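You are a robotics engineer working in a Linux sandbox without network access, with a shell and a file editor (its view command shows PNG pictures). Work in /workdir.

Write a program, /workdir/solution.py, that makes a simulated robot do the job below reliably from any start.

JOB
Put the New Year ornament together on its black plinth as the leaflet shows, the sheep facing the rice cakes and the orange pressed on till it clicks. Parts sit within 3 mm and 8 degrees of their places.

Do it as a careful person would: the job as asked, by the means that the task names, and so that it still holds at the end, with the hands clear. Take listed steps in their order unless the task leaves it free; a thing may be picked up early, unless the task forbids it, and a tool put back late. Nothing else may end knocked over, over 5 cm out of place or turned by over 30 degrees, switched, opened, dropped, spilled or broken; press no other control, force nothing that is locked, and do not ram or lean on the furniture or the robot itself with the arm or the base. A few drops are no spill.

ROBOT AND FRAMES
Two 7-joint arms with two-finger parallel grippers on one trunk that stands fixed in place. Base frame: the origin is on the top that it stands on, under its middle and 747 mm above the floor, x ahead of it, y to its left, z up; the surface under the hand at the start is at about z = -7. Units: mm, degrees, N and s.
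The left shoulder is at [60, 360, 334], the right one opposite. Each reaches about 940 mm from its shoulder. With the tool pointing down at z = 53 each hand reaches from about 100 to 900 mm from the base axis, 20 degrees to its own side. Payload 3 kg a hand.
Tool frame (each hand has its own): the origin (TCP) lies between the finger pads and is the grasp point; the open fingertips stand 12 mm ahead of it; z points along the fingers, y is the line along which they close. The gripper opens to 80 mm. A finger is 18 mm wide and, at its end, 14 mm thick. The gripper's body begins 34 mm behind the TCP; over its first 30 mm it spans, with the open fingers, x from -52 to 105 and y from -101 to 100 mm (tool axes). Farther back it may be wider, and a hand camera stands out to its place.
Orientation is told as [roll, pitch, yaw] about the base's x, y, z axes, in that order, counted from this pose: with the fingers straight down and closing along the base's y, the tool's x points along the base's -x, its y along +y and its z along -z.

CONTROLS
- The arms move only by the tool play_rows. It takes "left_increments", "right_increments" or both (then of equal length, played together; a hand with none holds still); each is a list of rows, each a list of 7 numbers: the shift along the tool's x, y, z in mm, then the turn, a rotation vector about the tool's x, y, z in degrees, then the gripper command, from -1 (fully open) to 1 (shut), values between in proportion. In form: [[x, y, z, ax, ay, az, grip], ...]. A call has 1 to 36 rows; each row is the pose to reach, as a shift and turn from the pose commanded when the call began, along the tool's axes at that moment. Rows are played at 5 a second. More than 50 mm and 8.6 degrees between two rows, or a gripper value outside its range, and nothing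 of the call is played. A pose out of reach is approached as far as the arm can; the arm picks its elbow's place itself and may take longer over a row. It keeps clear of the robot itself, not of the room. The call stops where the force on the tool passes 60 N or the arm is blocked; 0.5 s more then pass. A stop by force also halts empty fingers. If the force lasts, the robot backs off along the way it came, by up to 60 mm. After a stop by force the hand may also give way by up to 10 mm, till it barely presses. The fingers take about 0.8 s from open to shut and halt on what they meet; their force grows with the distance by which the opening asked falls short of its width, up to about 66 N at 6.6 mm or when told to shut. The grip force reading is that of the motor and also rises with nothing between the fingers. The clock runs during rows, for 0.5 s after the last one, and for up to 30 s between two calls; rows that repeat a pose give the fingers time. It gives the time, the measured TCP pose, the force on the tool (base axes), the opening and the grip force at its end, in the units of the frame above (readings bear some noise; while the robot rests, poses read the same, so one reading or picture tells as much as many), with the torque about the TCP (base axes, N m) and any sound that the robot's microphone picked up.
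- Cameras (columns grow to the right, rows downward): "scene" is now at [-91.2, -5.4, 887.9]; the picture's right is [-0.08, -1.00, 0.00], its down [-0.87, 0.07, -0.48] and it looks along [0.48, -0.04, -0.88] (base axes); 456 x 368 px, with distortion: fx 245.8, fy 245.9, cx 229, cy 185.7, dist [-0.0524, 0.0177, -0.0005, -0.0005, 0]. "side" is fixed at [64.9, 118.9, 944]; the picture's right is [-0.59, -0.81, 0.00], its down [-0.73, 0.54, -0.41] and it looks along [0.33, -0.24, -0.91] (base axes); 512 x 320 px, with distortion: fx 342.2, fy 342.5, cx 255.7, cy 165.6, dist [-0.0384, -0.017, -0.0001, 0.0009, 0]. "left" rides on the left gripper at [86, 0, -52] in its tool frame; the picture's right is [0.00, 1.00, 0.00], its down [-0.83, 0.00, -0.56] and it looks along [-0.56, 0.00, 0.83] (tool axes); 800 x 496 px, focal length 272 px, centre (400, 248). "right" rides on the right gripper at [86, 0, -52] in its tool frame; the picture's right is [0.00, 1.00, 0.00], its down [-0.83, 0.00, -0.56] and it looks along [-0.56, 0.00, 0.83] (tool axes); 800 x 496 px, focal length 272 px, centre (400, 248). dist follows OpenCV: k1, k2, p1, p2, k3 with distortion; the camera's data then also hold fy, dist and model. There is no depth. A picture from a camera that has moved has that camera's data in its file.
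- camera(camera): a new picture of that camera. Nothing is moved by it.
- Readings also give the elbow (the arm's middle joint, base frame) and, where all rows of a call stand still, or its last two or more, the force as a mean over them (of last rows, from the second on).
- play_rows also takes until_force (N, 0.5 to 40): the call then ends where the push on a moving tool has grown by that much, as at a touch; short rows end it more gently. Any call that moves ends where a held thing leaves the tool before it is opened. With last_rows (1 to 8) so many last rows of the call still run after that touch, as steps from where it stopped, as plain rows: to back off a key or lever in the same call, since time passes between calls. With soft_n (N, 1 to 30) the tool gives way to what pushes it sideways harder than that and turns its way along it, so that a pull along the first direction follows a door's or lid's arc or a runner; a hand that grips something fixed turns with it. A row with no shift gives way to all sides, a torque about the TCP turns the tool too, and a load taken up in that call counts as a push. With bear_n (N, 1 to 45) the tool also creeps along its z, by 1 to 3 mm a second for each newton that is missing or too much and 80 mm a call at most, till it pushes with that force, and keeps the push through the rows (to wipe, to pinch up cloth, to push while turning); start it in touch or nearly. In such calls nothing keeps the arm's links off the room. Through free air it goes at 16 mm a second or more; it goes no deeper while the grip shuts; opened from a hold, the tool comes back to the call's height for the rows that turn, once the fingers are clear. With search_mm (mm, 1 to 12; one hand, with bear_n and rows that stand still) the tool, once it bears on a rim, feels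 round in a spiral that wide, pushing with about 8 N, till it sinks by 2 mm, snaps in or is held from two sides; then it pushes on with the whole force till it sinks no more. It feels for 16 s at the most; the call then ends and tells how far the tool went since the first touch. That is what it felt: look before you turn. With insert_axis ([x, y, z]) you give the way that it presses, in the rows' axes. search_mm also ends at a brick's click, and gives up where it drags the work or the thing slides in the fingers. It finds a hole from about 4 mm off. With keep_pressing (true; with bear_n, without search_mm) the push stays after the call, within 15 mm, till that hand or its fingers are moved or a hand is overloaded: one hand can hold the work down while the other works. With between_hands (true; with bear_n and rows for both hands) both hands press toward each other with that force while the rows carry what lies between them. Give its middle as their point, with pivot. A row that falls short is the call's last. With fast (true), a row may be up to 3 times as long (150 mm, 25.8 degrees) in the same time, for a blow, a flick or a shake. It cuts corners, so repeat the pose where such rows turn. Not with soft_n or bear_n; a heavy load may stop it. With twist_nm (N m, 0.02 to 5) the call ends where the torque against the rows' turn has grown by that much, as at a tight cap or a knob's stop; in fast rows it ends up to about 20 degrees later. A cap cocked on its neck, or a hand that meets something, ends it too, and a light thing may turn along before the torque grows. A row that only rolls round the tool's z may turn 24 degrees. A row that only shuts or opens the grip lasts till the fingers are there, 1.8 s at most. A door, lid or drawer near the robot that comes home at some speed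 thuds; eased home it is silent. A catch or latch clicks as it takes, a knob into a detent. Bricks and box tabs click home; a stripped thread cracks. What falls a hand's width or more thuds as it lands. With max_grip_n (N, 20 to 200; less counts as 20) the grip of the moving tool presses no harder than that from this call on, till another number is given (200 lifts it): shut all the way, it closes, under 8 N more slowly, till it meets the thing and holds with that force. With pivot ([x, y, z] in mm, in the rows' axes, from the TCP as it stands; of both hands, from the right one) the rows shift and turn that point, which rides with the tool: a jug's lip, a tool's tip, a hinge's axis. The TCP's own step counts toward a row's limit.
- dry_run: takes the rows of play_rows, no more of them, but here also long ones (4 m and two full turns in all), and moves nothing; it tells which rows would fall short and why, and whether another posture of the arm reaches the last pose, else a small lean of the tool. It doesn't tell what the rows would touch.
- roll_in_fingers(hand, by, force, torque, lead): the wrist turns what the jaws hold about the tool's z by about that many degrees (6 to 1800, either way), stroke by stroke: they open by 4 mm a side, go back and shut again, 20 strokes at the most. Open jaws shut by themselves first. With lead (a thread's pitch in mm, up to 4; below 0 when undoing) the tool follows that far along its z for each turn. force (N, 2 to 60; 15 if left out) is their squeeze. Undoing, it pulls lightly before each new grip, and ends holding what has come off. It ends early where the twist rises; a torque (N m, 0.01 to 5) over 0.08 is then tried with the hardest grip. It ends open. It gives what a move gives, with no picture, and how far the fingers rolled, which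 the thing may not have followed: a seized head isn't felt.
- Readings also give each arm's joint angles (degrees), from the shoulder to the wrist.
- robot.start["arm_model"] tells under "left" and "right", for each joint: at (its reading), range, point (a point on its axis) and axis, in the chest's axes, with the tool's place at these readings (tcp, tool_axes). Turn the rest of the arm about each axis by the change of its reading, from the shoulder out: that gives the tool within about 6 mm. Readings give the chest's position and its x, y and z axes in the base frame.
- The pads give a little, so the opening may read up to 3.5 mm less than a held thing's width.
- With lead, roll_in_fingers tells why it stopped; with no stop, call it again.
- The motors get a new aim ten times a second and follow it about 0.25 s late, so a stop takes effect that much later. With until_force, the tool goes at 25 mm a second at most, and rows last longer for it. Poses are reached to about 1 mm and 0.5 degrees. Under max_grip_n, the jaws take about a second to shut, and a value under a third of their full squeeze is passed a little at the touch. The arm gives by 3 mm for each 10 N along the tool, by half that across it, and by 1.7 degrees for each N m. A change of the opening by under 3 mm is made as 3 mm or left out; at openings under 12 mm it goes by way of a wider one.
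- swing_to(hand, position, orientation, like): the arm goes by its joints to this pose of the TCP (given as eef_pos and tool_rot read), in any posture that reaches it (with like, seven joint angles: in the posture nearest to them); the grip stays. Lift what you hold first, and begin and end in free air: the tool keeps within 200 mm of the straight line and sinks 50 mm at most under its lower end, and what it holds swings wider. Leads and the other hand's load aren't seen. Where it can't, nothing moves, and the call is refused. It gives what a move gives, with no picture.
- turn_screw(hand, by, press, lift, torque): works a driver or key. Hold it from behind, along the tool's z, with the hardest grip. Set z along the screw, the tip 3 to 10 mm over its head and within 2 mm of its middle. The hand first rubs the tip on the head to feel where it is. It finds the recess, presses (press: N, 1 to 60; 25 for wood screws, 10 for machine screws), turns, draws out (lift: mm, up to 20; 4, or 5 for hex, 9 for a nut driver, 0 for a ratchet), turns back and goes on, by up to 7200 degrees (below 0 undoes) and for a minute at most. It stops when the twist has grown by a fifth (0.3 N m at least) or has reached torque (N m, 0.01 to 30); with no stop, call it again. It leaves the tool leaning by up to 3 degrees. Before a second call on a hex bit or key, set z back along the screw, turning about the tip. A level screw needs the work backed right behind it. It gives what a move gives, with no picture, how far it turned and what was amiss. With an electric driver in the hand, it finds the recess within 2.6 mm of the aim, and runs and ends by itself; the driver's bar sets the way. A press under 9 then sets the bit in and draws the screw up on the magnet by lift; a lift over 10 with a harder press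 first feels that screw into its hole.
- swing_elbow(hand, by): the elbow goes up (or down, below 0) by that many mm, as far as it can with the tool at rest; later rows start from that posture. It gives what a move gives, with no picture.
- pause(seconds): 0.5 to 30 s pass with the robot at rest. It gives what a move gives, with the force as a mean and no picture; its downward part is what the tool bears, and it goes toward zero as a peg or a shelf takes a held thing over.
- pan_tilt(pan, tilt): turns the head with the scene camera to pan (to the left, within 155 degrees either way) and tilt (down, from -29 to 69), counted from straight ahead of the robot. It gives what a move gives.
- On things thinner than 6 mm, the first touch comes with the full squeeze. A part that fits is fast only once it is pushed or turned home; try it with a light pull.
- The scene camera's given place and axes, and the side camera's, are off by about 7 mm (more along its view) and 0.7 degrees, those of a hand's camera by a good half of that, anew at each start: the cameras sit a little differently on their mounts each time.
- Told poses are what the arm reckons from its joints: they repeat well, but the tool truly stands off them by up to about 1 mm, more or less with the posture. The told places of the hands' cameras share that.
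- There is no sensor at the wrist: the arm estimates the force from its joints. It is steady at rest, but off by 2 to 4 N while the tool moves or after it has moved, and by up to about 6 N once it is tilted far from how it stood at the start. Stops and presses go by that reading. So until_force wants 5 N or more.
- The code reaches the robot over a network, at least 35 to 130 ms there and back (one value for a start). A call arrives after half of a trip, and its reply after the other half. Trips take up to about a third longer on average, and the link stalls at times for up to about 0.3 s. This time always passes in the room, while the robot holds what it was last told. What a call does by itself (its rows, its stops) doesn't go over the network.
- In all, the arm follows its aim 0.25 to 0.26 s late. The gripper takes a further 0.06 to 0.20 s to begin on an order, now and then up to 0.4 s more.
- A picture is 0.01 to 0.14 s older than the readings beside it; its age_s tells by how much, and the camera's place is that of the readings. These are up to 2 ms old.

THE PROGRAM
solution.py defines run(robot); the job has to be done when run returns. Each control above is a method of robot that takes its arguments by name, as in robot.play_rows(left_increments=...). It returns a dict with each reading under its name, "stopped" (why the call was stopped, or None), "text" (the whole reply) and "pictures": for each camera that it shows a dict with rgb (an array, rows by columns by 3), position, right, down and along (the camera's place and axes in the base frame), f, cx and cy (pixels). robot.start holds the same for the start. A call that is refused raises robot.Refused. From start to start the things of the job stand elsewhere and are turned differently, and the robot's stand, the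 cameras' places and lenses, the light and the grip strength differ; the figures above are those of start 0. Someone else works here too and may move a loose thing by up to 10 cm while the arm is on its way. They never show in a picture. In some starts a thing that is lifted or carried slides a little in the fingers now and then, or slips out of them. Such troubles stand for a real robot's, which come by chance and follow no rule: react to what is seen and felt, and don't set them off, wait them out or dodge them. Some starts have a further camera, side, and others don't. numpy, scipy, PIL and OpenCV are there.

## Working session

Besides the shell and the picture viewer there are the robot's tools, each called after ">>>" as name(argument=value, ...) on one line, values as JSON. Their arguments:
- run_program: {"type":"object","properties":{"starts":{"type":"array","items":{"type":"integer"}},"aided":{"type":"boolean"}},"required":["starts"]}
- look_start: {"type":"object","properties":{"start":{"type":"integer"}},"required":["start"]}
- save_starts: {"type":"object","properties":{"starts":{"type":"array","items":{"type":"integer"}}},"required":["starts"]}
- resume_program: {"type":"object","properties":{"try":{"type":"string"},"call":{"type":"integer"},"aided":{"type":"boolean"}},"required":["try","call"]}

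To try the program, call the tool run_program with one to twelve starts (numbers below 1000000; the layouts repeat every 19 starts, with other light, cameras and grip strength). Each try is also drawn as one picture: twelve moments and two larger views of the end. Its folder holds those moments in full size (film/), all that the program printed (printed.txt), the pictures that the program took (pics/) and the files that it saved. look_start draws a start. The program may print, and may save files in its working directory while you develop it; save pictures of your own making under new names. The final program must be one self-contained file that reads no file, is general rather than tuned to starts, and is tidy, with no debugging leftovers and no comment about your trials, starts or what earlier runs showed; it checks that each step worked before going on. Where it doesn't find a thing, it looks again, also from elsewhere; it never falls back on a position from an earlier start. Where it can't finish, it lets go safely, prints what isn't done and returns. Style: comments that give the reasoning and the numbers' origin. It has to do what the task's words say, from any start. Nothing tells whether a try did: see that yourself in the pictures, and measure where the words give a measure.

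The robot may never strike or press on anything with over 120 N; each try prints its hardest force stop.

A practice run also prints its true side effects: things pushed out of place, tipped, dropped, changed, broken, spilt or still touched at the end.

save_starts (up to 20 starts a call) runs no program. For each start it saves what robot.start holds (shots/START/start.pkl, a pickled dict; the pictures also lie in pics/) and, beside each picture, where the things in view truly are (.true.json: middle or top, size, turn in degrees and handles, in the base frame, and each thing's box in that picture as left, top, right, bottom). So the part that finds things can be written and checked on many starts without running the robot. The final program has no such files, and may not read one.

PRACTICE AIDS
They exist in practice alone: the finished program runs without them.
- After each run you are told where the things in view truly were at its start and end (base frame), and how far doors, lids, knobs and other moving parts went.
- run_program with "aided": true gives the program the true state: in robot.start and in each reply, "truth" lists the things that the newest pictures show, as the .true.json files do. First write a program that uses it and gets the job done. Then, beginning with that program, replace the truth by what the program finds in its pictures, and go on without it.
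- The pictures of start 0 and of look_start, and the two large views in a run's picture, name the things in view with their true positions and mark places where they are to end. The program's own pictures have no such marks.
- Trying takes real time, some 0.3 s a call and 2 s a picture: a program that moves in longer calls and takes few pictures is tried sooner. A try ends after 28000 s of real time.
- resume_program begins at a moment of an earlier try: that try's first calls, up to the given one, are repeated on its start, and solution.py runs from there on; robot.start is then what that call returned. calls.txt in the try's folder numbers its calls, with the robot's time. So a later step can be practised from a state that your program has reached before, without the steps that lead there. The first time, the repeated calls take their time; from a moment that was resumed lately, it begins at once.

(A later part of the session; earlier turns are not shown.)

```bash
cd /workdir && cat src/40_vision.py src/45_scene.py
```

```text
# ---------------------------------------------------------------- seeing
# A thing is measured by laying its model's edges on the edges in pictures of the hands' cameras.

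LEAST, TYPICAL, MOST = np.array(list(PAINTS.values()), np.float32).transpose(2, 0, 1)
VIVID = [list(PAINTS).index(paint) for paint in ('red', 'orange', 'gold', 'green', 'white')]
BLUR = np.float32([0.06, 0.1, 0.2])  # how softly a paint's range ends, in each of its measures


def likeness(tones, paint):
    """1 where a colour lies in the paint's range, falling to 0 outside it."""
    excess = np.maximum(np.maximum(LEAST[paint] - tones, tones - MOST[paint]), 0) / BLUR
    return np.exp(-0.5 * (excess ** 2).sum(-1))


class Thing:
    """A model and where it is."""

    def __init__(self, name, shape, pose):
        self.name, self.shape, self.pose = name, shape, pose

    def at(self, pose):
        return Thing(self.name, self.shape, pose)

    @property
    def middle(self):
        return carry(self.pose, self.shape.middle)

    def cast(self, origin, rays):
        back = inv(self.pose)
        return self.shape.cast(carry(back, origin), rays @ back[:3, :3].T)


class View:
    """A picture from a hand's camera."""

    def __init__(self, picture, arm):
        self.arm, self.tool, self.told = arm, arm.pose, frame(picture['position'])
        self.told[:3, :3] = Rotation.from_matrix(np.c_[picture['right'], picture['down'], picture['along']]).as_matrix()
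        self.focal, self.centre = picture['f'], np.array([picture['cx'], picture['cy']]) - 0.5
        self.rgb = picture['rgb'].astype(np.float32)
        # Paper, fingers and cakes are white, so the palest tenth of the picture shows its colour cast.
        colours = self.rgb[::3, ::3].reshape(-1, 3)
        colours = colours[colours.max(1) <= max(249, np.median(colours.max(1)))]
        self.white = np.median(colours[colours.min(1) >= np.percentile(colours.min(1), 90)], 0) + 1
        self.fingers = [Thing('finger', FINGER, self.tool @ finger) for finger in finger_frames(arm.gap)]

    @property
    def pose(self):
        return self.told @ self.arm.mount_error

    def project(self, points):
        local = carry(inv(self.pose), points)
        return self.centre + self.focal * local[..., :2] / np.maximum(local[..., 2:], 1)

    def rays(self, pixels):
        return np.c_[(pixels - self.centre) / self.focal, np.ones(len(pixels))] @ self.pose[:3, :3].T

    def shows(self, pixels, margin=4):
        return (np.abs(pixels - self.centre) < self.centre - margin).all(-1)

    def colours(self, pixels):
        return cv2.remap(self.rgb, pixels.astype(np.float32), None, cv2.INTER_LINEAR)

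    def tones(self, colours):
        """The measures in which PAINTS are told; the 0.08 keeps the grain of dark places down."""
        return np.log(colours / self.white + 0.08) @ np.float32([[1, 0, 0.5], [-1, 1, 0.5], [0, -1, 0]])

    def hidden(self, points, others):
        """Which points lie behind the fingers or the other things."""
        eye, hidden = self.pose[:3, 3], np.zeros(len(points), bool)
        rays = points - eye
        lengths = norm(rays, axis=1)
        for other in self.fingers + list(others):
            to = other.middle - eye
            near = ~hidden & (norm(np.cross(rays, to), axis=1) < other.shape.radius * lengths)
            if near.any():
                hidden[near] = (1 - other.cast(eye, rays[near])[0]) * lengths[near] > 0.3
        return hidden


def outline(thing, eye, focal, spacing, wanted=None):
    """Points on the edges of a thing that show from the eye, spacing pixels apart; for each a step of one
    pixel across the edge, and the paints before and behind that step."""
    shape, back = thing.shape, inv(thing.pose)
    edges, origin = shape.edges, carry(back, eye)
    first, second = edges[:, 6:9] @ origin + edges[:, 9] > 0, edges[:, 10:13] @ origin + edges[:, 13] > 0
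    sharp = (edges[:, 6:9] * edges[:, 10:13]).sum(1) < 0.5  # gentler creases are shaded smoothly
    edges = edges[(first != second) | first & sharp]
    a, b = carry(thing.pose, edges[:, :3]) - eye, carry(thing.pose, edges[:, 3:6]) - eye
    across = np.cross(a, b)
    lengths = focal * norm(across, axis=1) / (norm(a, axis=1) * norm(b, axis=1))
    marks = np.arange(spacing / 2, lengths.sum(), spacing)
    k = np.searchsorted(np.cumsum(lengths), marks)
    rays = a[k] + ((np.cumsum(lengths)[k] - marks) / lengths[k])[:, None] * (b - a)[k]
    steps = across[k] * (norm(rays, axis=1) / norm(across[k], axis=1) / focal)[:, None]
    keep = np.flatnonzero(wanted(eye + rays)) if wanted else np.arange(len(rays))
    keep = keep[(1 - thing.cast(eye, rays[keep])[0]) * norm(rays[keep], axis=1) < 0.3]
    rays, steps = rays[keep], steps[keep]
    far, piece, face = [r.reshape(2, -1) for r in thing.cast(eye, np.vstack([rays - 0.7 * steps, rays + 0.7 * steps]))]
    paints, normals = np.where(np.isfinite(far), shape.paints[piece], 0), shape.planes[face, :3]
    jump = np.abs(np.diff(np.minimum(far, 9), axis=0))[0] * norm(rays, axis=1) > 4
    real = (paints[0] != paints[1]) | (paints[0] > 0) & (jump | ((normals[0] * normals[1]).sum(1) < 0.5))
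    return eye + rays[real], steps[real], paints[:, real]


class Edges:
    """A thing's outline in one view, with the offset and the strength of the picture's edge at each point."""

    def __init__(self, thing, view, reach, others=(), spacing=3):
        points, steps, paints = outline(thing, view.pose[:3, 3], view.focal, spacing,
                                        lambda points: view.shows(view.project(points)))
        clear = ~(view.hidden(points - 3 * steps, others) | view.hidden(points + 3 * steps, others))
        self.view, self.points, paints = view, points[clear], paints[:, clear]
        pixels = view.project(self.points)
        along = view.project(self.points + 0.01 * np.cross(self.points - view.pose[:3, 3], steps[clear])) - pixels
        along /= norm(along, axis=1)[:, None]
        self.normals = along @ [[0, -1], [1, 0]]
        self.counts = np.where(paints[0] == paints[1], 0.4, 1.0)  # a crease shows only in a lucky light
        self.offsets = self.strengths = np.zeros(0)
        if not len(pixels):
            return
        offsets = np.arange(-reach - 1.5, reach + 1.6, 0.5)
        lines = pixels[:, None] + offsets[:, None] * self.normals[:, None]
        strips = [view.colours(lines + side * along[:, None]) for side in (-1, 0, 1)]
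        colours = sum(strips) / 3
        change, sideways = norm(colours[:, 2:] - colours[:, :-2], axis=2), norm(strips[2] - strips[0], axis=2)[:, 3:-3]
        before, here, after = change[:, 1:-3], change[:, 2:-2], change[:, 3:-1]
        tones = view.tones(colours)
        # An edge counts if it is distinct, runs the right way, and has the right paints on its two sides.
        least = 4 + 0.05 * norm(colours[:, 3:-3], axis=2)
        strength = here ** 2 / (here ** 2 + least ** 2 + 0.6 * sideways ** 2) * (here >= before) * (here > after)
        seen, expected = (tones[:, 6:] - tones[:, :-6]) / BLUR, (TYPICAL[paints[1]] - TYPICAL[paints[0]]) / BLUR
        agreement = (seen * expected[:, None]).sum(2) / (norm(seen, axis=2) * norm(expected, axis=1)[:, None] + 1e-6)
        sure = np.clip(norm(expected, axis=1) / 2 - 0.5, 0, 1)[:, None]
        strength *= 1 - sure * np.clip(0.6 - 1.2 * agreement, 0, 1)
        strength *= (0.6 + 0.4 * likeness(tones[:, :-6], paints[0, :, None])) * (0.6 + 0.4 * likeness(tones[:, 6:], paints[1, :, None]))
        offsets = offsets[3:-3] + 0.25 * (before - after) / np.minimum(before - 2 * here + after, -1e-6)
        best = np.arange(len(pixels)), (strength * np.exp(-(np.minimum(np.abs(offsets), 99) / reach) ** 2)).argmax(1)
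        self.strengths = strength[best]
        self.offsets = np.where(self.strengths > 0, offsets[best], 0)
        # Errors along an outline hang together, so many points tell little more than forty.
        self.weights = self.strengths * self.counts / (1 + (self.offsets / (0.3 + reach / 4)) ** 2) ** 2
        self.weights *= 40 / (40 + len(pixels)) / (0.15 + reach / 15) ** 2

    def slopes(self):
        """How far the offsets move with a shift of each point (base axes), and with the camera's pose."""
        local = carry(inv(self.view.pose), self.points)
        slopes = self.view.focal / local[:, 2:] * np.c_[self.normals, -(self.normals * local[:, :2]).sum(1) / local[:, 2]]
        return slopes @ self.view.pose[:3, :3].T, -np.c_[slopes, np.radians(np.cross(local, slopes))]


def support(thing, views, others=()):
    """The share of a thing's outline that the pictures bear out, and how many of its points they show."""
    found = shown = 0
    for view in views:
        edges = Edges(thing, view, 2, others)
        found += (edges.counts * edges.strengths * np.exp(-(edges.offsets / 1.3) ** 2)).sum()
        shown += edges.counts.sum()
    return found / (shown + 3), shown


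def fit(thing, views, slack, reaches, others=(), pivot=None, calibrate=0.0):
    """The thing moved onto its edges in the pictures, looking as many pixels far as each of reaches in turn.
    slack is how far it may be off, in shifts along and turns about the axes of pivot. With calibrate, the
    share by which its size may be off, that size and the mounts of the cameras are fitted, too."""
    pivot = frame(thing.middle) if pivot is None else pivot
    arms = list(dict.fromkeys(view.arm for view in views)) if calibrate else []
    slack = np.r_[slack, calibrate or 1e-6, [3, 3, 5, 0.4, 0.4, 0.4] * len(arms)]
    unknowns = np.r_[np.zeros(7), [x for arm in arms for x in (*arm.mount_error[:3, 3], *turn_of(arm.mount_error))]]
    start = inv(pivot) @ thing.pose
    for reach in reaches:
        normal, pull = np.diag(slack ** -2.0), -unknowns / slack ** 2
        for view in views:
            edges = Edges(thing, view, reach, others, max(2.5, reach * 0.7))
            if len(edges.points):
                slopes, camera = edges.slopes()
                slopes, levers = slopes @ pivot[:3, :3], carry(inv(pivot), edges.points) - unknowns[:3]
                rows = np.column_stack([slopes, np.radians(np.cross(levers, slopes)), (levers * slopes).sum(1),
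                                        *[camera * (arm is view.arm) for arm in arms]])
                normal += rows.T @ (rows * edges.weights[:, None])
                pull += rows.T @ (edges.offsets * edges.weights)
        unknowns += np.linalg.solve(normal, pull)
        size = np.diag([1 + unknowns[6]] * 3 + [1]) if calibrate else np.eye(4)
        thing = thing.at(pivot @ frame(unknowns[:3], unknowns[3:6]) @ size @ start)
        for arm, error in zip(arms, unknowns[7:].reshape(-1, 6)):
            arm.mount_error = frame(error[:3], error[3:])
    return thing


class Map:
    """Pictures laid on level planes and averaged, to find where a model's view from above fits in."""
    TURNS = 8  # directions of edges that are told apart

    def __init__(self, views, centre, half, step, blind=()):
        self.views, self.step, self.layers = views, step, {}
        self.size = tuple(int(2 * h / step) for h in half)
        self.corner = np.array(centre[:2]) - half
        self.pictures = []
        for view in views:
            fine = step * view.focal / max(view.pose[2, 3] - centre[2], 80)  # pixels to a cell
            clear = np.ones(view.rgb.shape[:2], np.uint8)
            for thing in view.fingers + list(blind):
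                for piece in thing.shape.pieces:
                    cv2.fillConvexPoly(clear, cv2.convexHull(view.project(carry(thing.pose, piece)).astype(np.int32)), 0)
            self.pictures.append(np.dstack([cv2.GaussianBlur(view.rgb, (0, 0), 0.3 * fine), cv2.erode(clear, np.ones((9, 9)))]))

    def layer(self, height):
        """For each cell at that height, how like each paint it is and how like an edge in each direction."""
        if height not in self.layers:
            total, seen = np.zeros((len(PAINTS) + self.TURNS, *self.size[::-1]), np.float32), 0
            cells = np.array([[self.step, 0, self.corner[0]], [0, self.step, self.corner[1]], [0, 0, height], [0, 0, 1]])
            for view, picture in zip(self.views, self.pictures):
                lens = np.array([[view.focal, 0, view.centre[0]], [0, view.focal, view.centre[1]], [0, 0, 1]])
                warp = lens @ inv(view.pose)[:3] @ cells
                flat = cv2.warpPerspective(picture, warp, self.size, flags=cv2.INTER_LINEAR | cv2.WARP_INVERSE_MAP)
                depth = warp[2, 0] * np.arange(self.size[0]) + warp[2, 1] * np.arange(self.size[1])[:, None] + warp[2, 2]
                weight = cv2.erode(flat[..., 3], np.ones((3, 3))) * (depth > 20) * np.float32(300 / np.maximum(depth, 150))
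                tones = view.tones(flat[..., :3])
                gx, gy = [cv2.Sobel(tones / BLUR, -1, k, 1 - k, scale=1 / 8) for k in (1, 0)]
                xx, xy, yy = [(a * b) @ np.ones(3, np.float32) for a, b in ((gx, gx), (gx, gy), (gy, gy))]
                for paint in range(1, len(PAINTS)):
                    total[paint] += weight * likeness(tones, paint)
                for k, a in enumerate(np.arange(self.TURNS) * 2 * np.pi / self.TURNS):
                    along = np.maximum(((xx - yy) * float(np.cos(a)) + 2 * xy * float(np.sin(a))) / (xx + yy + 0.12), 0)
                    total[len(PAINTS) + k] += weight * cv2.dilate(along ** 2, np.ones((2, 2)))
                seen = seen + weight
            self.layers[height] = total / (seen + 0.3)
        return self.layers[height]

    def match(self, points, slopes, paints, weights, yaw):
        """For each cell, the weighted sum of what lies under a set of marks that is centred there and turned
        by yaw. A mark asks for its paint or, where it has none, for an edge with its slope."""
        (w, h), total, rise = self.size, np.zeros(self.size[::-1], np.float32), 2 * self.step
        shifts = np.round(carry(spin(yaw), points)[:, :2] / self.step).astype(int)
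        kinds = np.where(paints, paints, len(PAINTS) + np.round((slopes + yaw) * self.TURNS / 180).astype(int) % self.TURNS)
        for z, kind, (x, y), weight in zip(points[:, 2].tolist(), kinds, shifts.tolist(), weights.tolist()):
            layer = self.layer(rise * round(z / rise))
            total[max(-y, 0):h - y, max(-x, 0):w - x] += weight * layer[kind, max(y, 0):h + y, max(x, 0):w + x]
        return total

    def search(self, thing, yaws, count):
        """The best few places for a thing that lies as this one does, turned by any of the yaws."""
        thing = thing.at(frame((*-thing.middle[:2], 0)) @ thing.pose)
        eye, radius = thing.middle + 3000 * UP, thing.shape.radius
        points, steps, paints = outline(thing, eye, 3000 / self.step, max(1.0, radius / self.step / 12),
                                        lambda points: points[:, 2] < 150)  # what is higher shows in too few views
        # Each edge should show, with the thing's paint on its side of it and not on the other.
        marks = [(point, np.degrees(np.arctan2(step[1], step[0])), 0, 1) for point, step in zip(points, steps)]
        for side, way in (0, -1), (1, 1):
            for point, step, paint, other in zip(points, steps, paints[side], paints[1 - side]):
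                if paint and paint != other:
                    marks += [(point + way * step, 0, paint, 0.6), (point - way * step * (1 if other else 2), 0, paint, -0.6)]
        marks = [*map(np.array, zip(*marks))]
        scores = np.array([self.match(*marks, yaw) for yaw in yaws]) / len(points)
        # And none of its vivid paints may be missing.
        rays = np.c_[np.mgrid[-radius:radius:24j, -radius:radius:24j].reshape(2, -1).T, np.full(576, -3000)]
        far, piece, _ = thing.cast(eye, rays)
        hit = np.isfinite(far)
        points, paints = eye + rays[hit] * far[hit, None], thing.shape.paints[piece[hit]]
        for paint in VIVID:
            patch = points[paints == paint]
            if len(patch) > 0.06 * len(points):
                patch = patch[::len(patch) // 12 + 1]
                ones = np.ones(len(patch), int)
                scores *= np.minimum([0.3 + 1.4 * self.match(patch, ones, paint * ones, ones / len(ones), yaw) for yaw in yaws], 1)
        found, apart = [], int(max(12, radius / 3) / self.step)
        for _ in range(count):
            k, y, x = np.unravel_index(scores.argmax(), scores.shape)
            place = frame((*(self.corner + (x * self.step, y * self.step)), 0)) @ spin(yaws[k])
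            found.append((scores[k, y, x], thing.at(place @ thing.pose)))
            scores[np.abs(wrap(yaws - yaws[k])) < 60, max(y - apart, 0):y + apart, max(x - apart, 0):x + apart] = 0
        return found


# ---------------------------------------------------------------- what is where

FOUND, DOUBTED = 0.3, 0.2  # a thing in its place has a support of about 0.5, a mere guess of about 0.1
WHOLE_TABLE = (370, 0), (290, 640)  # middle and half size of the part of the table that the arms work on


class Scene:
    """The table and the things on it, as last seen."""

    def __init__(self):
        self.table = -5.0  # the middle of its range, until it is measured
        self.leaflet = self.plinth = None
        self.trays, self.loose, self.placed = [], [], []
        self.resize(0.965)

    def resize(self, scale):
        self.scale = scale
        self.shapes = {name: Shape(model, 1 if name in ('leaflet', 'easel') else scale) for name, model in MODELS.items()}

    def new(self, name, turn=(0, 0, 0), floor=0.0):
        """A thing turned like that, with its lowest point that far over the table."""
        shape, pose = self.shapes[name], frame(turn=turn)
        return Thing(name, shape, raised(pose, self.table + floor - carry(pose, shape.corners)[:, 2].min()))

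    def others(self, *things):
        return [t for t in (self.plinth, *self.trays, *self.loose, *self.placed) if t and t not in things]

    def seat(self, step):
        return self.plinth.pose @ frame(np.multiply(step.seat, self.scale))

    def missing(self):
        """The names of the parts whose places aren't known."""
        wanted = collections.Counter(step.name for step in STEPS)
        return list((wanted - collections.Counter(part.name for part in self.loose + self.placed)).elements())

    def move_plinth(self, pose):
        for part in self.placed:
            part.pose = pose @ inv(self.plinth.pose) @ part.pose
        self.plinth.pose = pose

    def grounded(self, thing):
        """The thing let down on to the table, a tray's floor or the plinth, whichever is under its middle."""
        floor = self.table
        for base, height in [(tray, FLOOR) for tray in self.trays] + [(self.plinth, SLAB)]:
            if base and thing.name in RESTS:
                if (np.abs(carry(inv(base.pose), thing.middle)[:2]) < base.shape.corners.max(0)[:2]).all():
                    floor = self.table + height * self.scale
        return thing.at(raised(thing.pose, floor - carry(thing.pose, thing.shape.corners)[:, 2].min()))

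    def settle(self, thing, views, others, off=6.0):
        """Fit a resting thing that is up to off mm out; gives its support and the thing."""
        views = sorted((v for v in views if v.shows(v.project(thing.middle), -thing.shape.radius)),
                       key=lambda v: norm(v.pose[:3, 3] - thing.middle))[:4]
        if not views:
            return 0, thing
        axis = thing.pose[:3, 2]
        rolls = thing.name in ('bamboo', *ROUND) and abs(axis[2]) < 0.3
        tilt = 0.3 if abs(axis[2]) > 0.99 else 4
        pivot = frame(thing.middle) @ spin(np.degrees(np.arctan2(axis[1], axis[0])))
        slack = off, off, 0.6, 30 if rolls else tilt, tilt, 12 * min(1, 50 / thing.shape.radius)
        reach = np.clip(off * views[0].focal / norm(views[0].pose[:3, 3] - thing.middle), 3, 14)
        thing = fit(thing, views, slack, np.geomspace(reach, 1.5, 5), others, pivot)
        return support(thing, views, others)[0], thing

    def chart(self, views, area=WHOLE_TABLE, step=3.0, blind=()):
        """A map of that part of the table, leaving out the leaflet, which has pictures of all the parts."""
        return Map(views, (*area[0], self.table), np.array(area[1]), step, [t for t in (self.leaflet, *blind) if t])

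    def find(self, name, chart, yaws=(-180, 180)):
        """The likeliest place on the chart for one more thing of that name, lying any way, and its support."""
        guesses, others = [], self.others()
        for turn in RESTS.get(name, [(0, 0, 0)]):
            thing = self.new(name, turn, FLOOR / 2 if name in RESTS else 0)
            step = min(30, np.degrees(1.5 * chart.step / np.abs(thing.shape.corners[:, :2]).max()))
            turns = np.zeros(1) if name in ROUND and turn[1] % 180 == 0 else np.arange(*yaws, step)
            guesses += [(score * (1.3 if turn == (0, 0, 0) else 1), t) for score, t in chart.search(thing, turns, 10)]
        alike = [o for o in others if (o.name in RESTS) == (name in RESTS) and o.name != name or o.name == name != 'plinth']
        guesses = [t for _, t in sorted(guesses, key=lambda g: -g[0]) if all(norm(t.middle - o.middle) > 18 for o in alike)]
        others = [o for o in others if not o.name == name == 'plinth']
        fits = [self.settle(self.grounded(t), chart.views, others, 2 * chart.step) for t in guesses[:12]]
        # Parts mostly stand upright, so another rest has to be clearly better.
        return max(fits, key=lambda f: f[0] + 0.04 * f[1].pose[2, 2], default=(0, None))

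    def find_tray(self, chart):
        """Add a tray, turned so that its rack fits, and the screen or the sign if it stands in that rack."""
        score, tray = self.find('tray', chart, (0, 180))
        if score < DOUBTED:
            return
        options = []
        for name, turn in itertools.product(RACKS, (0, 90, 180, 270)):
            if all(other.name != name + ' tray' for other in self.trays):
                whole = Thing(name + ' tray', self.shapes[name + ' tray'], tray.pose @ spin(turn))
                whole = self.settle(whole, chart.views, self.others(), 4)[1]
                score, part = self.settle(self.racked(whole), chart.views, self.others() + [whole], 2)
                options.append((score + 2 * support(whole, chart.views, self.others() + [part])[0], score, whole, part))
        _, score, whole, part = max(options, key=lambda option: option[0])
        self.trays.append(whole)
        if score > DOUBTED and part.name in self.missing():
            self.loose.append(part)

    def racked(self, tray):
        name = tray.name.split()[0]
        return Thing(name, self.shapes[name], tray.pose @ frame(np.multiply(RACKS[name], self.scale)))

    def find_missing(self, views, area=WHOLE_TABLE, on_plinth=False):
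        """Look in the pictures for whatever has no known place. The plinth's colours are much like the
        parts', so it is left out unless asked for."""
        chart = self.chart(views, area, blind=[] if on_plinth else [self.plinth, *self.placed])
        for _ in range(2 - len(self.trays)):
            self.find_tray(chart)
        for name in self.missing():
            options = [self.settle(self.racked(tray), views, self.others(), 2) for tray in self.trays if tray.name == name + ' tray']
            if not options or options[0][0] < FOUND:
                options.append(self.find(name, chart))
            score, part = max(options, key=lambda option: option[0])
            if score > FOUND:
                self.loose.append(part)
```

```bash
cd /workdir && cat src/50_plan.py src/60_job.py
```

```text
# ---------------------------------------------------------------- planning

HOVER = 70.0  # the hand looks at a part from this far back, and leaves it by as much
SPARE, RELEASE = 14.0, 8.0  # the jaws are this much wider than a part as they come, and as they go
MOST_LEAN = 65.0

Grip = collections.namedtuple('Grip', 'pose width cost')  # pose: the tool in the part's frame
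Pick = collections.namedtuple('Pick', 'arm joints grip')


@functools.lru_cache(None)
def grips(name, shape, scale):
    """The ways to hold a part: both pads meet it well, and the hand's body stays off it."""
    found = []
    for point, yaws, slopes, cost in PINCHES[name]:
        for yaw, flip, slope, lean, back in itertools.product(yaws, (0, 180), slopes, range(-135, 136, 15), (0, 4, 8)):
            pose = tool_pose(np.multiply(point, scale), yaw + flip) @ frame(turn=(slope, 0, 0)) @ frame(turn=(0, lean, 0))
            pose = backed(pose, back)
            x, y, z = carry(inv(pose), shape.cloud).T
            passed, padded = y[(np.abs(x) < 10) & (z < 13)], y[(np.abs(x) < 8) & (-6 < z) & (z < 11)]
            if len(padded) and np.ptp(passed) - np.ptp(padded) < 0.8:
                pose = pose @ frame((0, (padded.max() + padded.min()) / 2, 0))
                if HAND.distance(carry(inv(pose), shape.cloud[z < -25])).min(initial=99) > 3:
                    found.append(Grip(pose, np.ptp(padded), cost + 0.04 * back + 0.06 * abs(slope)))
    return found


def lean_cost(tool):
    lean = np.degrees(np.arccos(np.clip(-tool[2, 2], -1, 1)))
    return (lean / 40) ** 2 if lean < MOST_LEAN else np.inf


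def stretch_cost(arm, tool):
    """An arm works best with its wrist some 480 mm from its shoulder, and hardly folds to under 290."""
    way = norm(backed(tool, 210)[:3, 3] - arm.shoulder)
    return ((way - 480) / 350) ** 2 + max(0, 310 - way) / 15


def turned(name, pose):
    """The poses that look like this one."""
    return [pose @ spin(a) for a in (range(0, 360, 15) if name in ROUND else [0])]


class Planner:
    """Finds grips and ways that keep clear of the scene as it is now, leaving out the part in question."""

    def __init__(self, scene, part=None):
        self.scene, self.things = scene, scene.others(part)
        easel = [Thing('easel', scene.shapes['easel'], scene.leaflet.pose)] if scene.leaflet else []
        self.room = Room(scene.table, [carry(t.pose, t.shape.cloud) for t in self.things + easel])

    def stance_cost(self, tool, gap, target, rise=0.0):
        """How bad it is to stand there, having come along the fingers or down by rise, and to see the target."""
        body = fingers = np.inf
        poses = [backed(tool, way) for way in (0, 15, 35, HOVER)] + [raised(tool, rise * k) for k in (0.3, 0.6, 1) if rise]
        for pose in poses:
            body, fingers = np.minimum((body, fingers), self.room.hand_clearance(pose, gap))
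            if body < 2 or fingers < 1:
                return np.inf
        eye = carry(raised(tool, 15), CAMERA)
        hidden = any(thing.cast(eye, (target - eye)[None])[0][0] < 0.8 for thing in self.things)
        return (max(0, 15 - body) / 9) ** 2 + (max(0, 6 - fingers) / 4) ** 2 + hidden

    def clear(self, poses, gap, held, margin):
        for pose in poses:
            if min(self.room.hand_clearance(pose, gap)) < margin:
                return False
            if held and self.room.part_clearance(pose @ held.pose, held.shape) < min(margin, 15):
                return False
        return True

    def reach(self, arm, joints, poses):
        """The joints at the end of a path, if the arm can follow it with its links clear."""
        track = arm.model.follow(joints, poses)
        if track is not None and all(self.room.arm_clearance(*arm.model.balls(q)) > 5 for q in track[::-2]):
            return track[-1] if track else joints

    def route(self, arm, joints, start, goal, gap, held=None, lowest=0):
        """Up, across and down again, no higher than need be: the legs and the joints at their end, or None.
        The way across may bow forward, as the arm can't fold tightly enough to pass close by its shoulder."""
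        level = max(min(start[2, 3], goal[2, 3]), self.scene.table + lowest)
        for extra, bow in itertools.product((0, 360, -360), (0, 70, 140)):
            if abs(wrap(unfold(goal)[3] - unfold(start)[3]) + extra) > 320 or bow > norm(goal[:2, 3] - start[:2, 3]) / 2:
                continue
            for height in np.arange(level, max(level, 400) + 1, 35):
                a, b = (raised(pose, max(0, height - pose[2, 3])) for pose in (start, goal))
                across = line(a, b, extra, 20, bow)
                if self.clear(across[2:-2], gap, held, 22) and self.clear(across[:2] + across[-2:] + line(b, goal, step=20), gap, held, 2):
                    legs = [line(start, a), line(a, b, extra, bow=bow), line(b, goal)]
                    legs = [leg for leg, begin in zip(legs, (start, a, b)) if not np.allclose(leg[-1], begin)]
                    end = self.reach(arm, joints, sum(legs, []))
                    if end is not None:
                        return legs, end
                    break

    def postures(self, arm, tool):
        """Postures high over the table from which the arm may come down to that pose."""
        x, y, _ = backed(tool, 150)[:3, 3] - arm.shoulder
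        bearing = np.clip(np.degrees(np.arctan2(y, x)), -75, 75)
        for elbow, turns in itertools.product((0, 30, -30), (0, 360, -360)):
            joints = arm.posture(bearing, unfold(tool)[3] + turns, elbow)
            if arm.model.limits[0, 6] + 10 < joints[6] < arm.model.limits[1, 6] - 10:
                yield joints

    def placings(self, grip, goals, depth):
        """The goals to which a part can be taken in that grip, with their costs, best first."""
        options = []
        for goal in goals:
            tool = goal @ grip.pose
            cost = lean_cost(tool)
            if cost < np.inf:
                cost += self.stance_cost(tool, grip.width + RELEASE, goal[:3, 3] + depth * UP, depth + 25)
            if cost < np.inf:
                options.append((cost, goal))
        return sorted(options, key=lambda option: option[0])

    def carry_to(self, arm, joints, start, part, grip, options, depth):
        """The first of those goals that the arm can get the part to from start, and the way to over it."""
        held = part.at(inv(grip.pose))
        yaw = unfold(start)[3]
        options = sorted(options, key=lambda o: o[0] + abs(wrap(unfold(o[1] @ grip.pose)[3] - yaw)) / 400)
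        for _, goal in options[:8]:
            tool = goal @ grip.pose
            over = raised(tool, depth + 25)
            way = self.route(arm, joints, start, over, grip.width, held)
            if way and self.reach(arm, way[1], line(over, tool) + line(tool, backed(tool, HOVER))) is not None:
                return goal, way[0]

    def pick(self, arms, part, goals, depth, shunned=()):
        """The best arm, posture and grip to take the part to one of the goals, or None."""
        ways = grips(part.name, part.shape, self.scene.scale)
        placings = functools.lru_cache(None)(lambda k: self.placings(ways[k], goals, depth))
        queue, count = [], itertools.count()
        for k, grip in enumerate(ways):
            least = grip.cost + min(lean_cost(goal @ grip.pose) for goal in goals)
            for pose in turned(part.name, part.pose) if least < np.inf else ():
                tool = pose @ grip.pose
                for arm in arms if lean_cost(tool) < np.inf else ():
                    cost = least + lean_cost(tool) + stretch_cost(arm, tool) + stretch_cost(arm, goals[0] @ grip.pose)
                    queue.append((cost, next(count), least - grip.cost, 0, k, arm, tool))
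        heapq.heapify(queue)
        failed = list(shunned) * 4
        while queue and len(failed) < 4 * len(shunned) + 50:
            cost, _, assumed, counted, k, arm, tool = heapq.heappop(queue)
            # What is like a failed try comes later.
            cost += sum(other is arm and np.trace(pose[:3, :3].T @ tool[:3, :3]) > 2.5 for other, pose in failed[counted:])
            if assumed is not None:  # so far only the leans are counted; add the tightness
                cost += self.stance_cost(tool, min(ways[k].width + SPARE, OPEN), part.middle, 30)
                cost += placings(k)[0][0] - assumed if cost < np.inf and placings(k) else np.inf
            if cost == np.inf:
                continue
            if queue and cost > queue[0][0]:
                heapq.heappush(queue, (cost, next(count), None, len(failed), k, arm, tool))
                continue
            failed.append((arm, tool))
            hover, lifted = backed(tool, HOVER), self.lifted(tool, part)
            for joints in self.postures(arm, tool):
                way = self.route(arm, joints, arm.model.forward(joints)[0], hover, ways[k].width + SPARE)
                end = self.reach(arm, way[1], line(hover, tool) + line(tool, lifted)) if way else None
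                if end is not None and self.carry_to(arm, end, lifted, part, ways[k], placings(k), depth):
                    return Pick(arm, joints, ways[k]._replace(pose=inv(part.pose) @ tool))

    def lifted(self, tool, part):
        """Where the hand goes with a part that it has just gripped: out of any rack or socket, or off the peg."""
        plinth = self.scene.plinth
        on_peg = norm(carry(inv(plinth.pose), part.middle)[:2] - np.multiply((0, -12), self.scene.scale)) < 10
        return raised(tool, 65 if on_peg else 30)


# ---------------------------------------------------------------- the job

HIGH = 365.0  # a swing that begins this high stays over the leaflet
BLIND = 185.0  # and at this height the hand is over any part, seen or not
PARKED = 50.0  # the bearing, to its own side, of an arm that waits


class Job:
    def __init__(self, robot):
        self.robot, self.scene = robot, Scene()
        self.arms = [Arm(robot, side) for side in SIDE]
        self.busy = None  # the arm that is over the table
        self.shunned = []  # hand poses that have failed for the part in hand

    # ---- getting about

    def rise(self, arm):
        """Take the hand up from among the things, and upright if there is room for that."""
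        if arm.pose[2, 3] < HIGH - 10:
            planner, goal = Planner(self.scene), raised(arm.pose, HIGH - arm.pose[2, 3])
            out = goal[:2, 3] - arm.shoulder[:2]
            upright = tool_pose((*(arm.shoulder[:2] + out / norm(out) * np.clip(norm(out), 380, 600)), HIGH), unfold(goal)[3])
            way = planner.route(arm, arm.joints, arm.pose, upright, arm.gap, arm.held, BLIND)
            arm.travel(*way[0]) if way else arm.move(goal)

    def park(self):
        if self.busy:
            self.rise(self.busy)
            self.busy.swing(self.busy.posture(PARKED * SIDE[self.busy.side]))
            self.busy = None

    def employ(self, arm, joints):
        """Bring that arm over the table, with the other out of its way."""
        self.rise(arm) if self.busy is arm else self.park()
        self.busy = arm
        arm.swing(joints)

    def reachable(self, arm, poses):
        """The robot's own word on whether the arm gets along a path without meeting itself."""
        rows = arm.rows(poses[::-(len(poses) // 36 + 1)][::-1])
        return 'would fall short' not in self.robot.dry_run(**rows)['text']

    # ---- looking

    def look_at(self, arm, target, distance, yaw=0.0, pitch=34.0):
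        """A picture of the target, or None where the arm can't get there. At this pitch the camera looks straight down."""
        pose = spin(yaw) @ frame(turn=(0, pitch, 0)) @ DOWN
        pose[:3, 3] = np.array((*target[:2], self.scene.table + 20)) - pose[:3, :3] @ (CAMERA + distance * SIGHT)
        if self.busy is not arm:
            self.employ(arm, arm.posture(-10 * SIDE[arm.side]))
        planner = Planner(self.scene)
        way = planner.route(arm, arm.joints, arm.pose, pose, OPEN, arm.held, BLIND)
        if not way:
            self.employ(arm, arm.posture(-10 * SIDE[arm.side]))
            way = planner.route(arm, arm.joints, arm.pose, pose, OPEN, arm.held, BLIND)
        if way and (not way[0] or self.reachable(arm, sum(way[0], []))):
            arm.opening = arm.opening if arm.held else OPEN
            arm.travel(*way[0])
            return arm.look()

    def sweep(self, arm, places, distance):
        """Pictures from over these places, which are told for the left arm and mirrored for the right."""
        views = [self.look_at(arm, (x, y * SIDE[arm.side]), distance) for x, y in places]
        return [view for view in views if view]

    def calibrate(self, arm, views):
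        """Measure the plinth from several sides, which also gives the kit's size, the table's height and how
        this hand's camera sits. Gives the pictures and the plinth, with the kit's size in its pose."""
        scene = self.scene
        score, plinth = scene.find('plinth', scene.chart(views, ((340, 0), (240, 340)), 4))
        scene.plinth = plinth
        for turn, pitch, distance in (0, 34, 270), (-85, 0, 230), (0, 0, 230), (85, 0, 230):
            views = views + [self.look_at(arm, plinth.middle, distance, turn - 45 * SIDE[arm.side], pitch)]
        views = [view for view in views if view]
        plinth = Thing('plinth', Shape(MODELS['plinth']), plinth.pose @ np.diag([scene.scale] * 3 + [1]))
        slack, tries = (10, 10, 6, 0.1, 0.1, 5), []
        for depth in 0, -6, 6:  # the camera's place along its view is the least sure
            arm.mount_error = frame((0, 0, depth))
            rough = fit(plinth, views[:-3], slack, (8, 6, 4, 3, 2, 2), calibrate=0.02)
            fine = fit(rough, views, slack, (14, 10, 7, 5, 3, 2, 2, 1.5), calibrate=0.02)
            tries.append((min(support(fine, [view])[0] for view in views[-4:]), fine, arm.mount_error))
            if tries[-1][0] > 0.4:
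                break
        score, plinth, arm.mount_error = max(tries, key=lambda t: t[0])
        if score < DOUBTED or len(views) < 4:
            raise Trouble('the plinth is not where it was first seen')
        return views, plinth

    def survey(self):
        """Find the leaflet, the plinth and the parts."""
        scene, measured, overview = self.scene, [], []
        for arm in self.arms:
            arm.move(raised(arm.pose, max(0, HIGH - arm.pose[2, 3])))
        for arm in self.arms:
            arm.swing(arm.posture(PARKED * SIDE[arm.side]))
        for arm in self.arms:
            for attempt in range(4):
                arm.mount_error = np.eye(4)
                views = self.sweep(arm, [(370 - 30 * attempt, 200), (370 - 30 * attempt, -30)], 400)
                scene.leaflet = scene.leaflet or scene.find('leaflet', scene.chart(views, ((450, 0), (350, 450)), 6), (-150, -30))[1]
                try:
                    measured.append(self.calibrate(arm, views))
                    break
                except Trouble:
                    if attempt == 3:
                        raise
            overview += self.sweep(arm, [(340, 30), (400, 200), (400, 380)], 300)
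        # Both hands have to agree on the kit's size and on the table.
        sizes = [norm(plinth.pose[:3, 0]) for _, plinth in measured]
        scene.resize(np.mean(sizes))
        scene.table = np.mean([plinth.pose[2, 3] for _, plinth in measured])
        for views, plinth in measured:
            plinth = Thing('plinth', scene.shapes['plinth'], frame((*plinth.pose[:2, 3], scene.table)) @ spin(heading(plinth.pose)))
            pose = fit(plinth, views, (3, 3, 0.01, 0.1, 0.1, 2), (3, 2, 1.5), pivot=frame(plinth.pose[:3, 3]), calibrate=1e-6).pose
            scene.plinth = plinth.at(frame((*pose[:2, 3], scene.table)) @ spin(heading(pose)))
        scene.leaflet = scene.settle(scene.grounded(scene.leaflet), overview, [])[1]
        scene.find_missing(overview)
        self.seek()

    def seek(self, near=None):
        """Look for missing parts: round a place if there is a likely one, then all over the table."""
        scene = self.scene
        if near is not None:
            arm = min(self.arms, key=lambda arm: stretch_cost(arm, tool_pose((*near[:2], 200))) - 0.3 * (arm is self.busy))
            views = [self.look_at(arm, near[:2] + shift, 300) for shift in ((0, 60), (0, -60), (-50, 0))]
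            views, area = [view for view in views if view], (near[:2], (200, 200))
            self.recheck(views)
            for on_plinth in False, True:
                if views and scene.missing():
                    scene.find_missing(views, area, on_plinth)
        for attempt in range(3):
            if not scene.missing():
                return
            places = [(x + 25 * attempt, y + 40 * attempt) for x, y in ((260, -20), (400, 0), (440, 180), (400, 380))]
            views = [view for arm in sorted(self.arms, key=lambda arm: arm is not self.busy) for view in self.sweep(arm, places, 280)]
            self.recheck(views)
            scene.find_missing(views, on_plinth=attempt > 0)

    def recheck(self, views):
        """Follow the plinth if it has been moved, and forget what the pictures show to be gone from its place."""
        scene = self.scene
        gone = []
        for thing in [scene.plinth] + scene.trays + scene.loose:
            others = scene.others(thing)
            seeing = [view for view in views if view.shows(view.project(thing.middle), 15) and norm(view.pose[:3, 3] - thing.middle) < 400]
            score, shown = support(thing, seeing, others)
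            if shown > 40 and score < DOUBTED and scene.settle(thing, seeing, others, 4)[0] < DOUBTED:
                gone.append(thing)
        if scene.plinth in gone:
            score, plinth = scene.find('plinth', scene.chart(views, (scene.plinth.middle[:2], (240, 240)), 4))
            if score > FOUND:
                scene.move_plinth(plinth.pose)
        scene.trays = [tray for tray in scene.trays if tray not in gone]
        scene.loose = [part for part in scene.loose if part not in gone]
        return gone

    # ---- handling

    def take(self, part, pick):
        """Grip a part and lift it."""
        scene, arm, grip = self.scene, pick.arm, pick.grip
        planner, opening = Planner(scene, part), min(grip.width + SPARE, OPEN)
        self.employ(arm, pick.joints)
        tool = part.pose @ grip.pose
        way = planner.route(arm, arm.joints, arm.pose, backed(tool, HOVER), opening)
        if not way or not self.reachable(arm, sum(way[0], []) + [tool]):
            self.shunned.append((arm, tool))
            raise Trouble(f'the {arm.side} arm cannot get to the {part.name} that way')
        arm.opening = opening
        arm.travel(*way[0])
        view = arm.look()
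        score, seen = scene.settle(part, [view], scene.others(part), 4)
        if score < FOUND or norm(seen.middle - part.middle) > 8:
            scene.loose.remove(part)
            self.seek(part.middle)
            raise Trouble(f'the {part.name} was not in its place')
        part.pose = seen.pose
        tool = part.pose @ grip.pose
        arm.move(backed(tool, 30), 20)
        if arm.feel(tool) > 2.5:
            arm.move(backed(tool, HOVER), 20)
            self.shunned.append((arm, tool))
            scene.loose.remove(part)
            self.seek(part.middle)
            raise Trouble(f'the fingers met something at the {part.name}')
        arm.grip(0)
        scene.loose.remove(part)
        if abs(arm.gap - grip.width + 1.5) > 3.5:
            arm.grip(opening)
            arm.move(backed(tool, HOVER), 20)
            self.seek(part.middle)
            raise Trouble(f'the fingers did not close on the {part.name}')
        arm.held = part.at(inv(grip.pose))
        arm.move(planner.lifted(tool, part), 8)

    def watch_held(self, arm, view):
        """Measure how the part sits in the fingers."""
        part, others = arm.held.at(arm.pose @ arm.held.pose), self.scene.others()
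        part = fit(part, [view], (1.5, 1, 0.7, 0.7, 2, 1.5), (6, 4, 3, 2, 1.5), others, arm.pose)
        score = support(part, [view], others)[0]
        arm.held = part.at(inv(arm.pose) @ part.pose)
        return score

    def watch_plinth(self, arm, view, off):
        scene = self.scene
        others = scene.placed + scene.loose + ([arm.held.at(arm.pose @ arm.held.pose)] if arm.held else [])
        score, plinth = scene.settle(scene.plinth, [view], others, off)
        if score > DOUBTED:
            scene.move_plinth(plinth.pose)
        return score

    def bring(self, arm, goals, depth):
        """Carry the held part to over one of the goals; gives that goal."""
        planner, grip = Planner(self.scene), Grip(inv(arm.held.pose), arm.gap + 1, 0)
        found = planner.carry_to(arm, arm.joints, arm.pose, arm.held, grip, planner.placings(grip, goals, depth), depth)
        if not found:
            raise Trouble(f'there is no way for the {arm.held.name} in this grip')
        arm.travel(*found[1])
        return found[0]

    def insert(self, arm, step):
        """Put the held part into its socket or on the peg, and let go."""
        scene, depth = self.scene, step.depth * self.scene.scale
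        turn = inv(scene.seat(step)) @ self.bring(arm, turned(step.name, scene.seat(step)), depth)

        def tool(height):
            return raised(scene.seat(step) @ turn @ inv(arm.held.pose), height)

        for off, height in (5, depth + 3), (2, depth + 2):
            view = arm.look()
            self.watch_held(arm, view)
            self.watch_plinth(arm, view, off)
            arm.move(tool(height), 10)
        arm.move(tool(height))
        short = arm.feel(tool(-3), 6) - 3
        if short > 2.5:
            down = arm.pose[:3, :3].T @ -UP
            arm.play([arm.pose] * 2, bear_n=10, search_mm=3, insert_axis=down.tolist())
        if step.name == 'orange':
            down = arm.pose[:3, :3].T @ -UP
            arm.feel(tool(-15), 30)
        part = arm.held.at(arm.pose @ arm.held.pose)
        arm.held = None
        arm.grip(arm.gap + 1 + RELEASE)
        arm.move(backed(arm.pose, HOVER), 15)
        part.pose = scene.seat(step)
        view = arm.look()
        scene.placed.append(part)
        self.watch_plinth(arm, view, 2)
        scene.settle(part, [view], scene.others(part), 2)

    def do(self, step):
        scene = self.scene
        self.shunned = []
        for attempt in range(4):
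            try:
                for part in [part for part in scene.loose if part.name == step.name]:
                    pick = Planner(scene, part).pick(self.arms, part, turned(step.name, scene.seat(step)), step.depth * scene.scale, self.shunned)
                    if pick:
                        self.take(part, pick)
                        self.watch_held(pick.arm, pick.arm.look())
                        self.insert(pick.arm, step)
                        return
                print('no plan', step.name)
                return
            except Trouble as trouble:
                print(trouble)
                if self.busy.held:
                    raise


def run(robot):
    job = Job(robot)
    job.survey()
    for step in STEPS:
        job.do(step)
    job.park()
```

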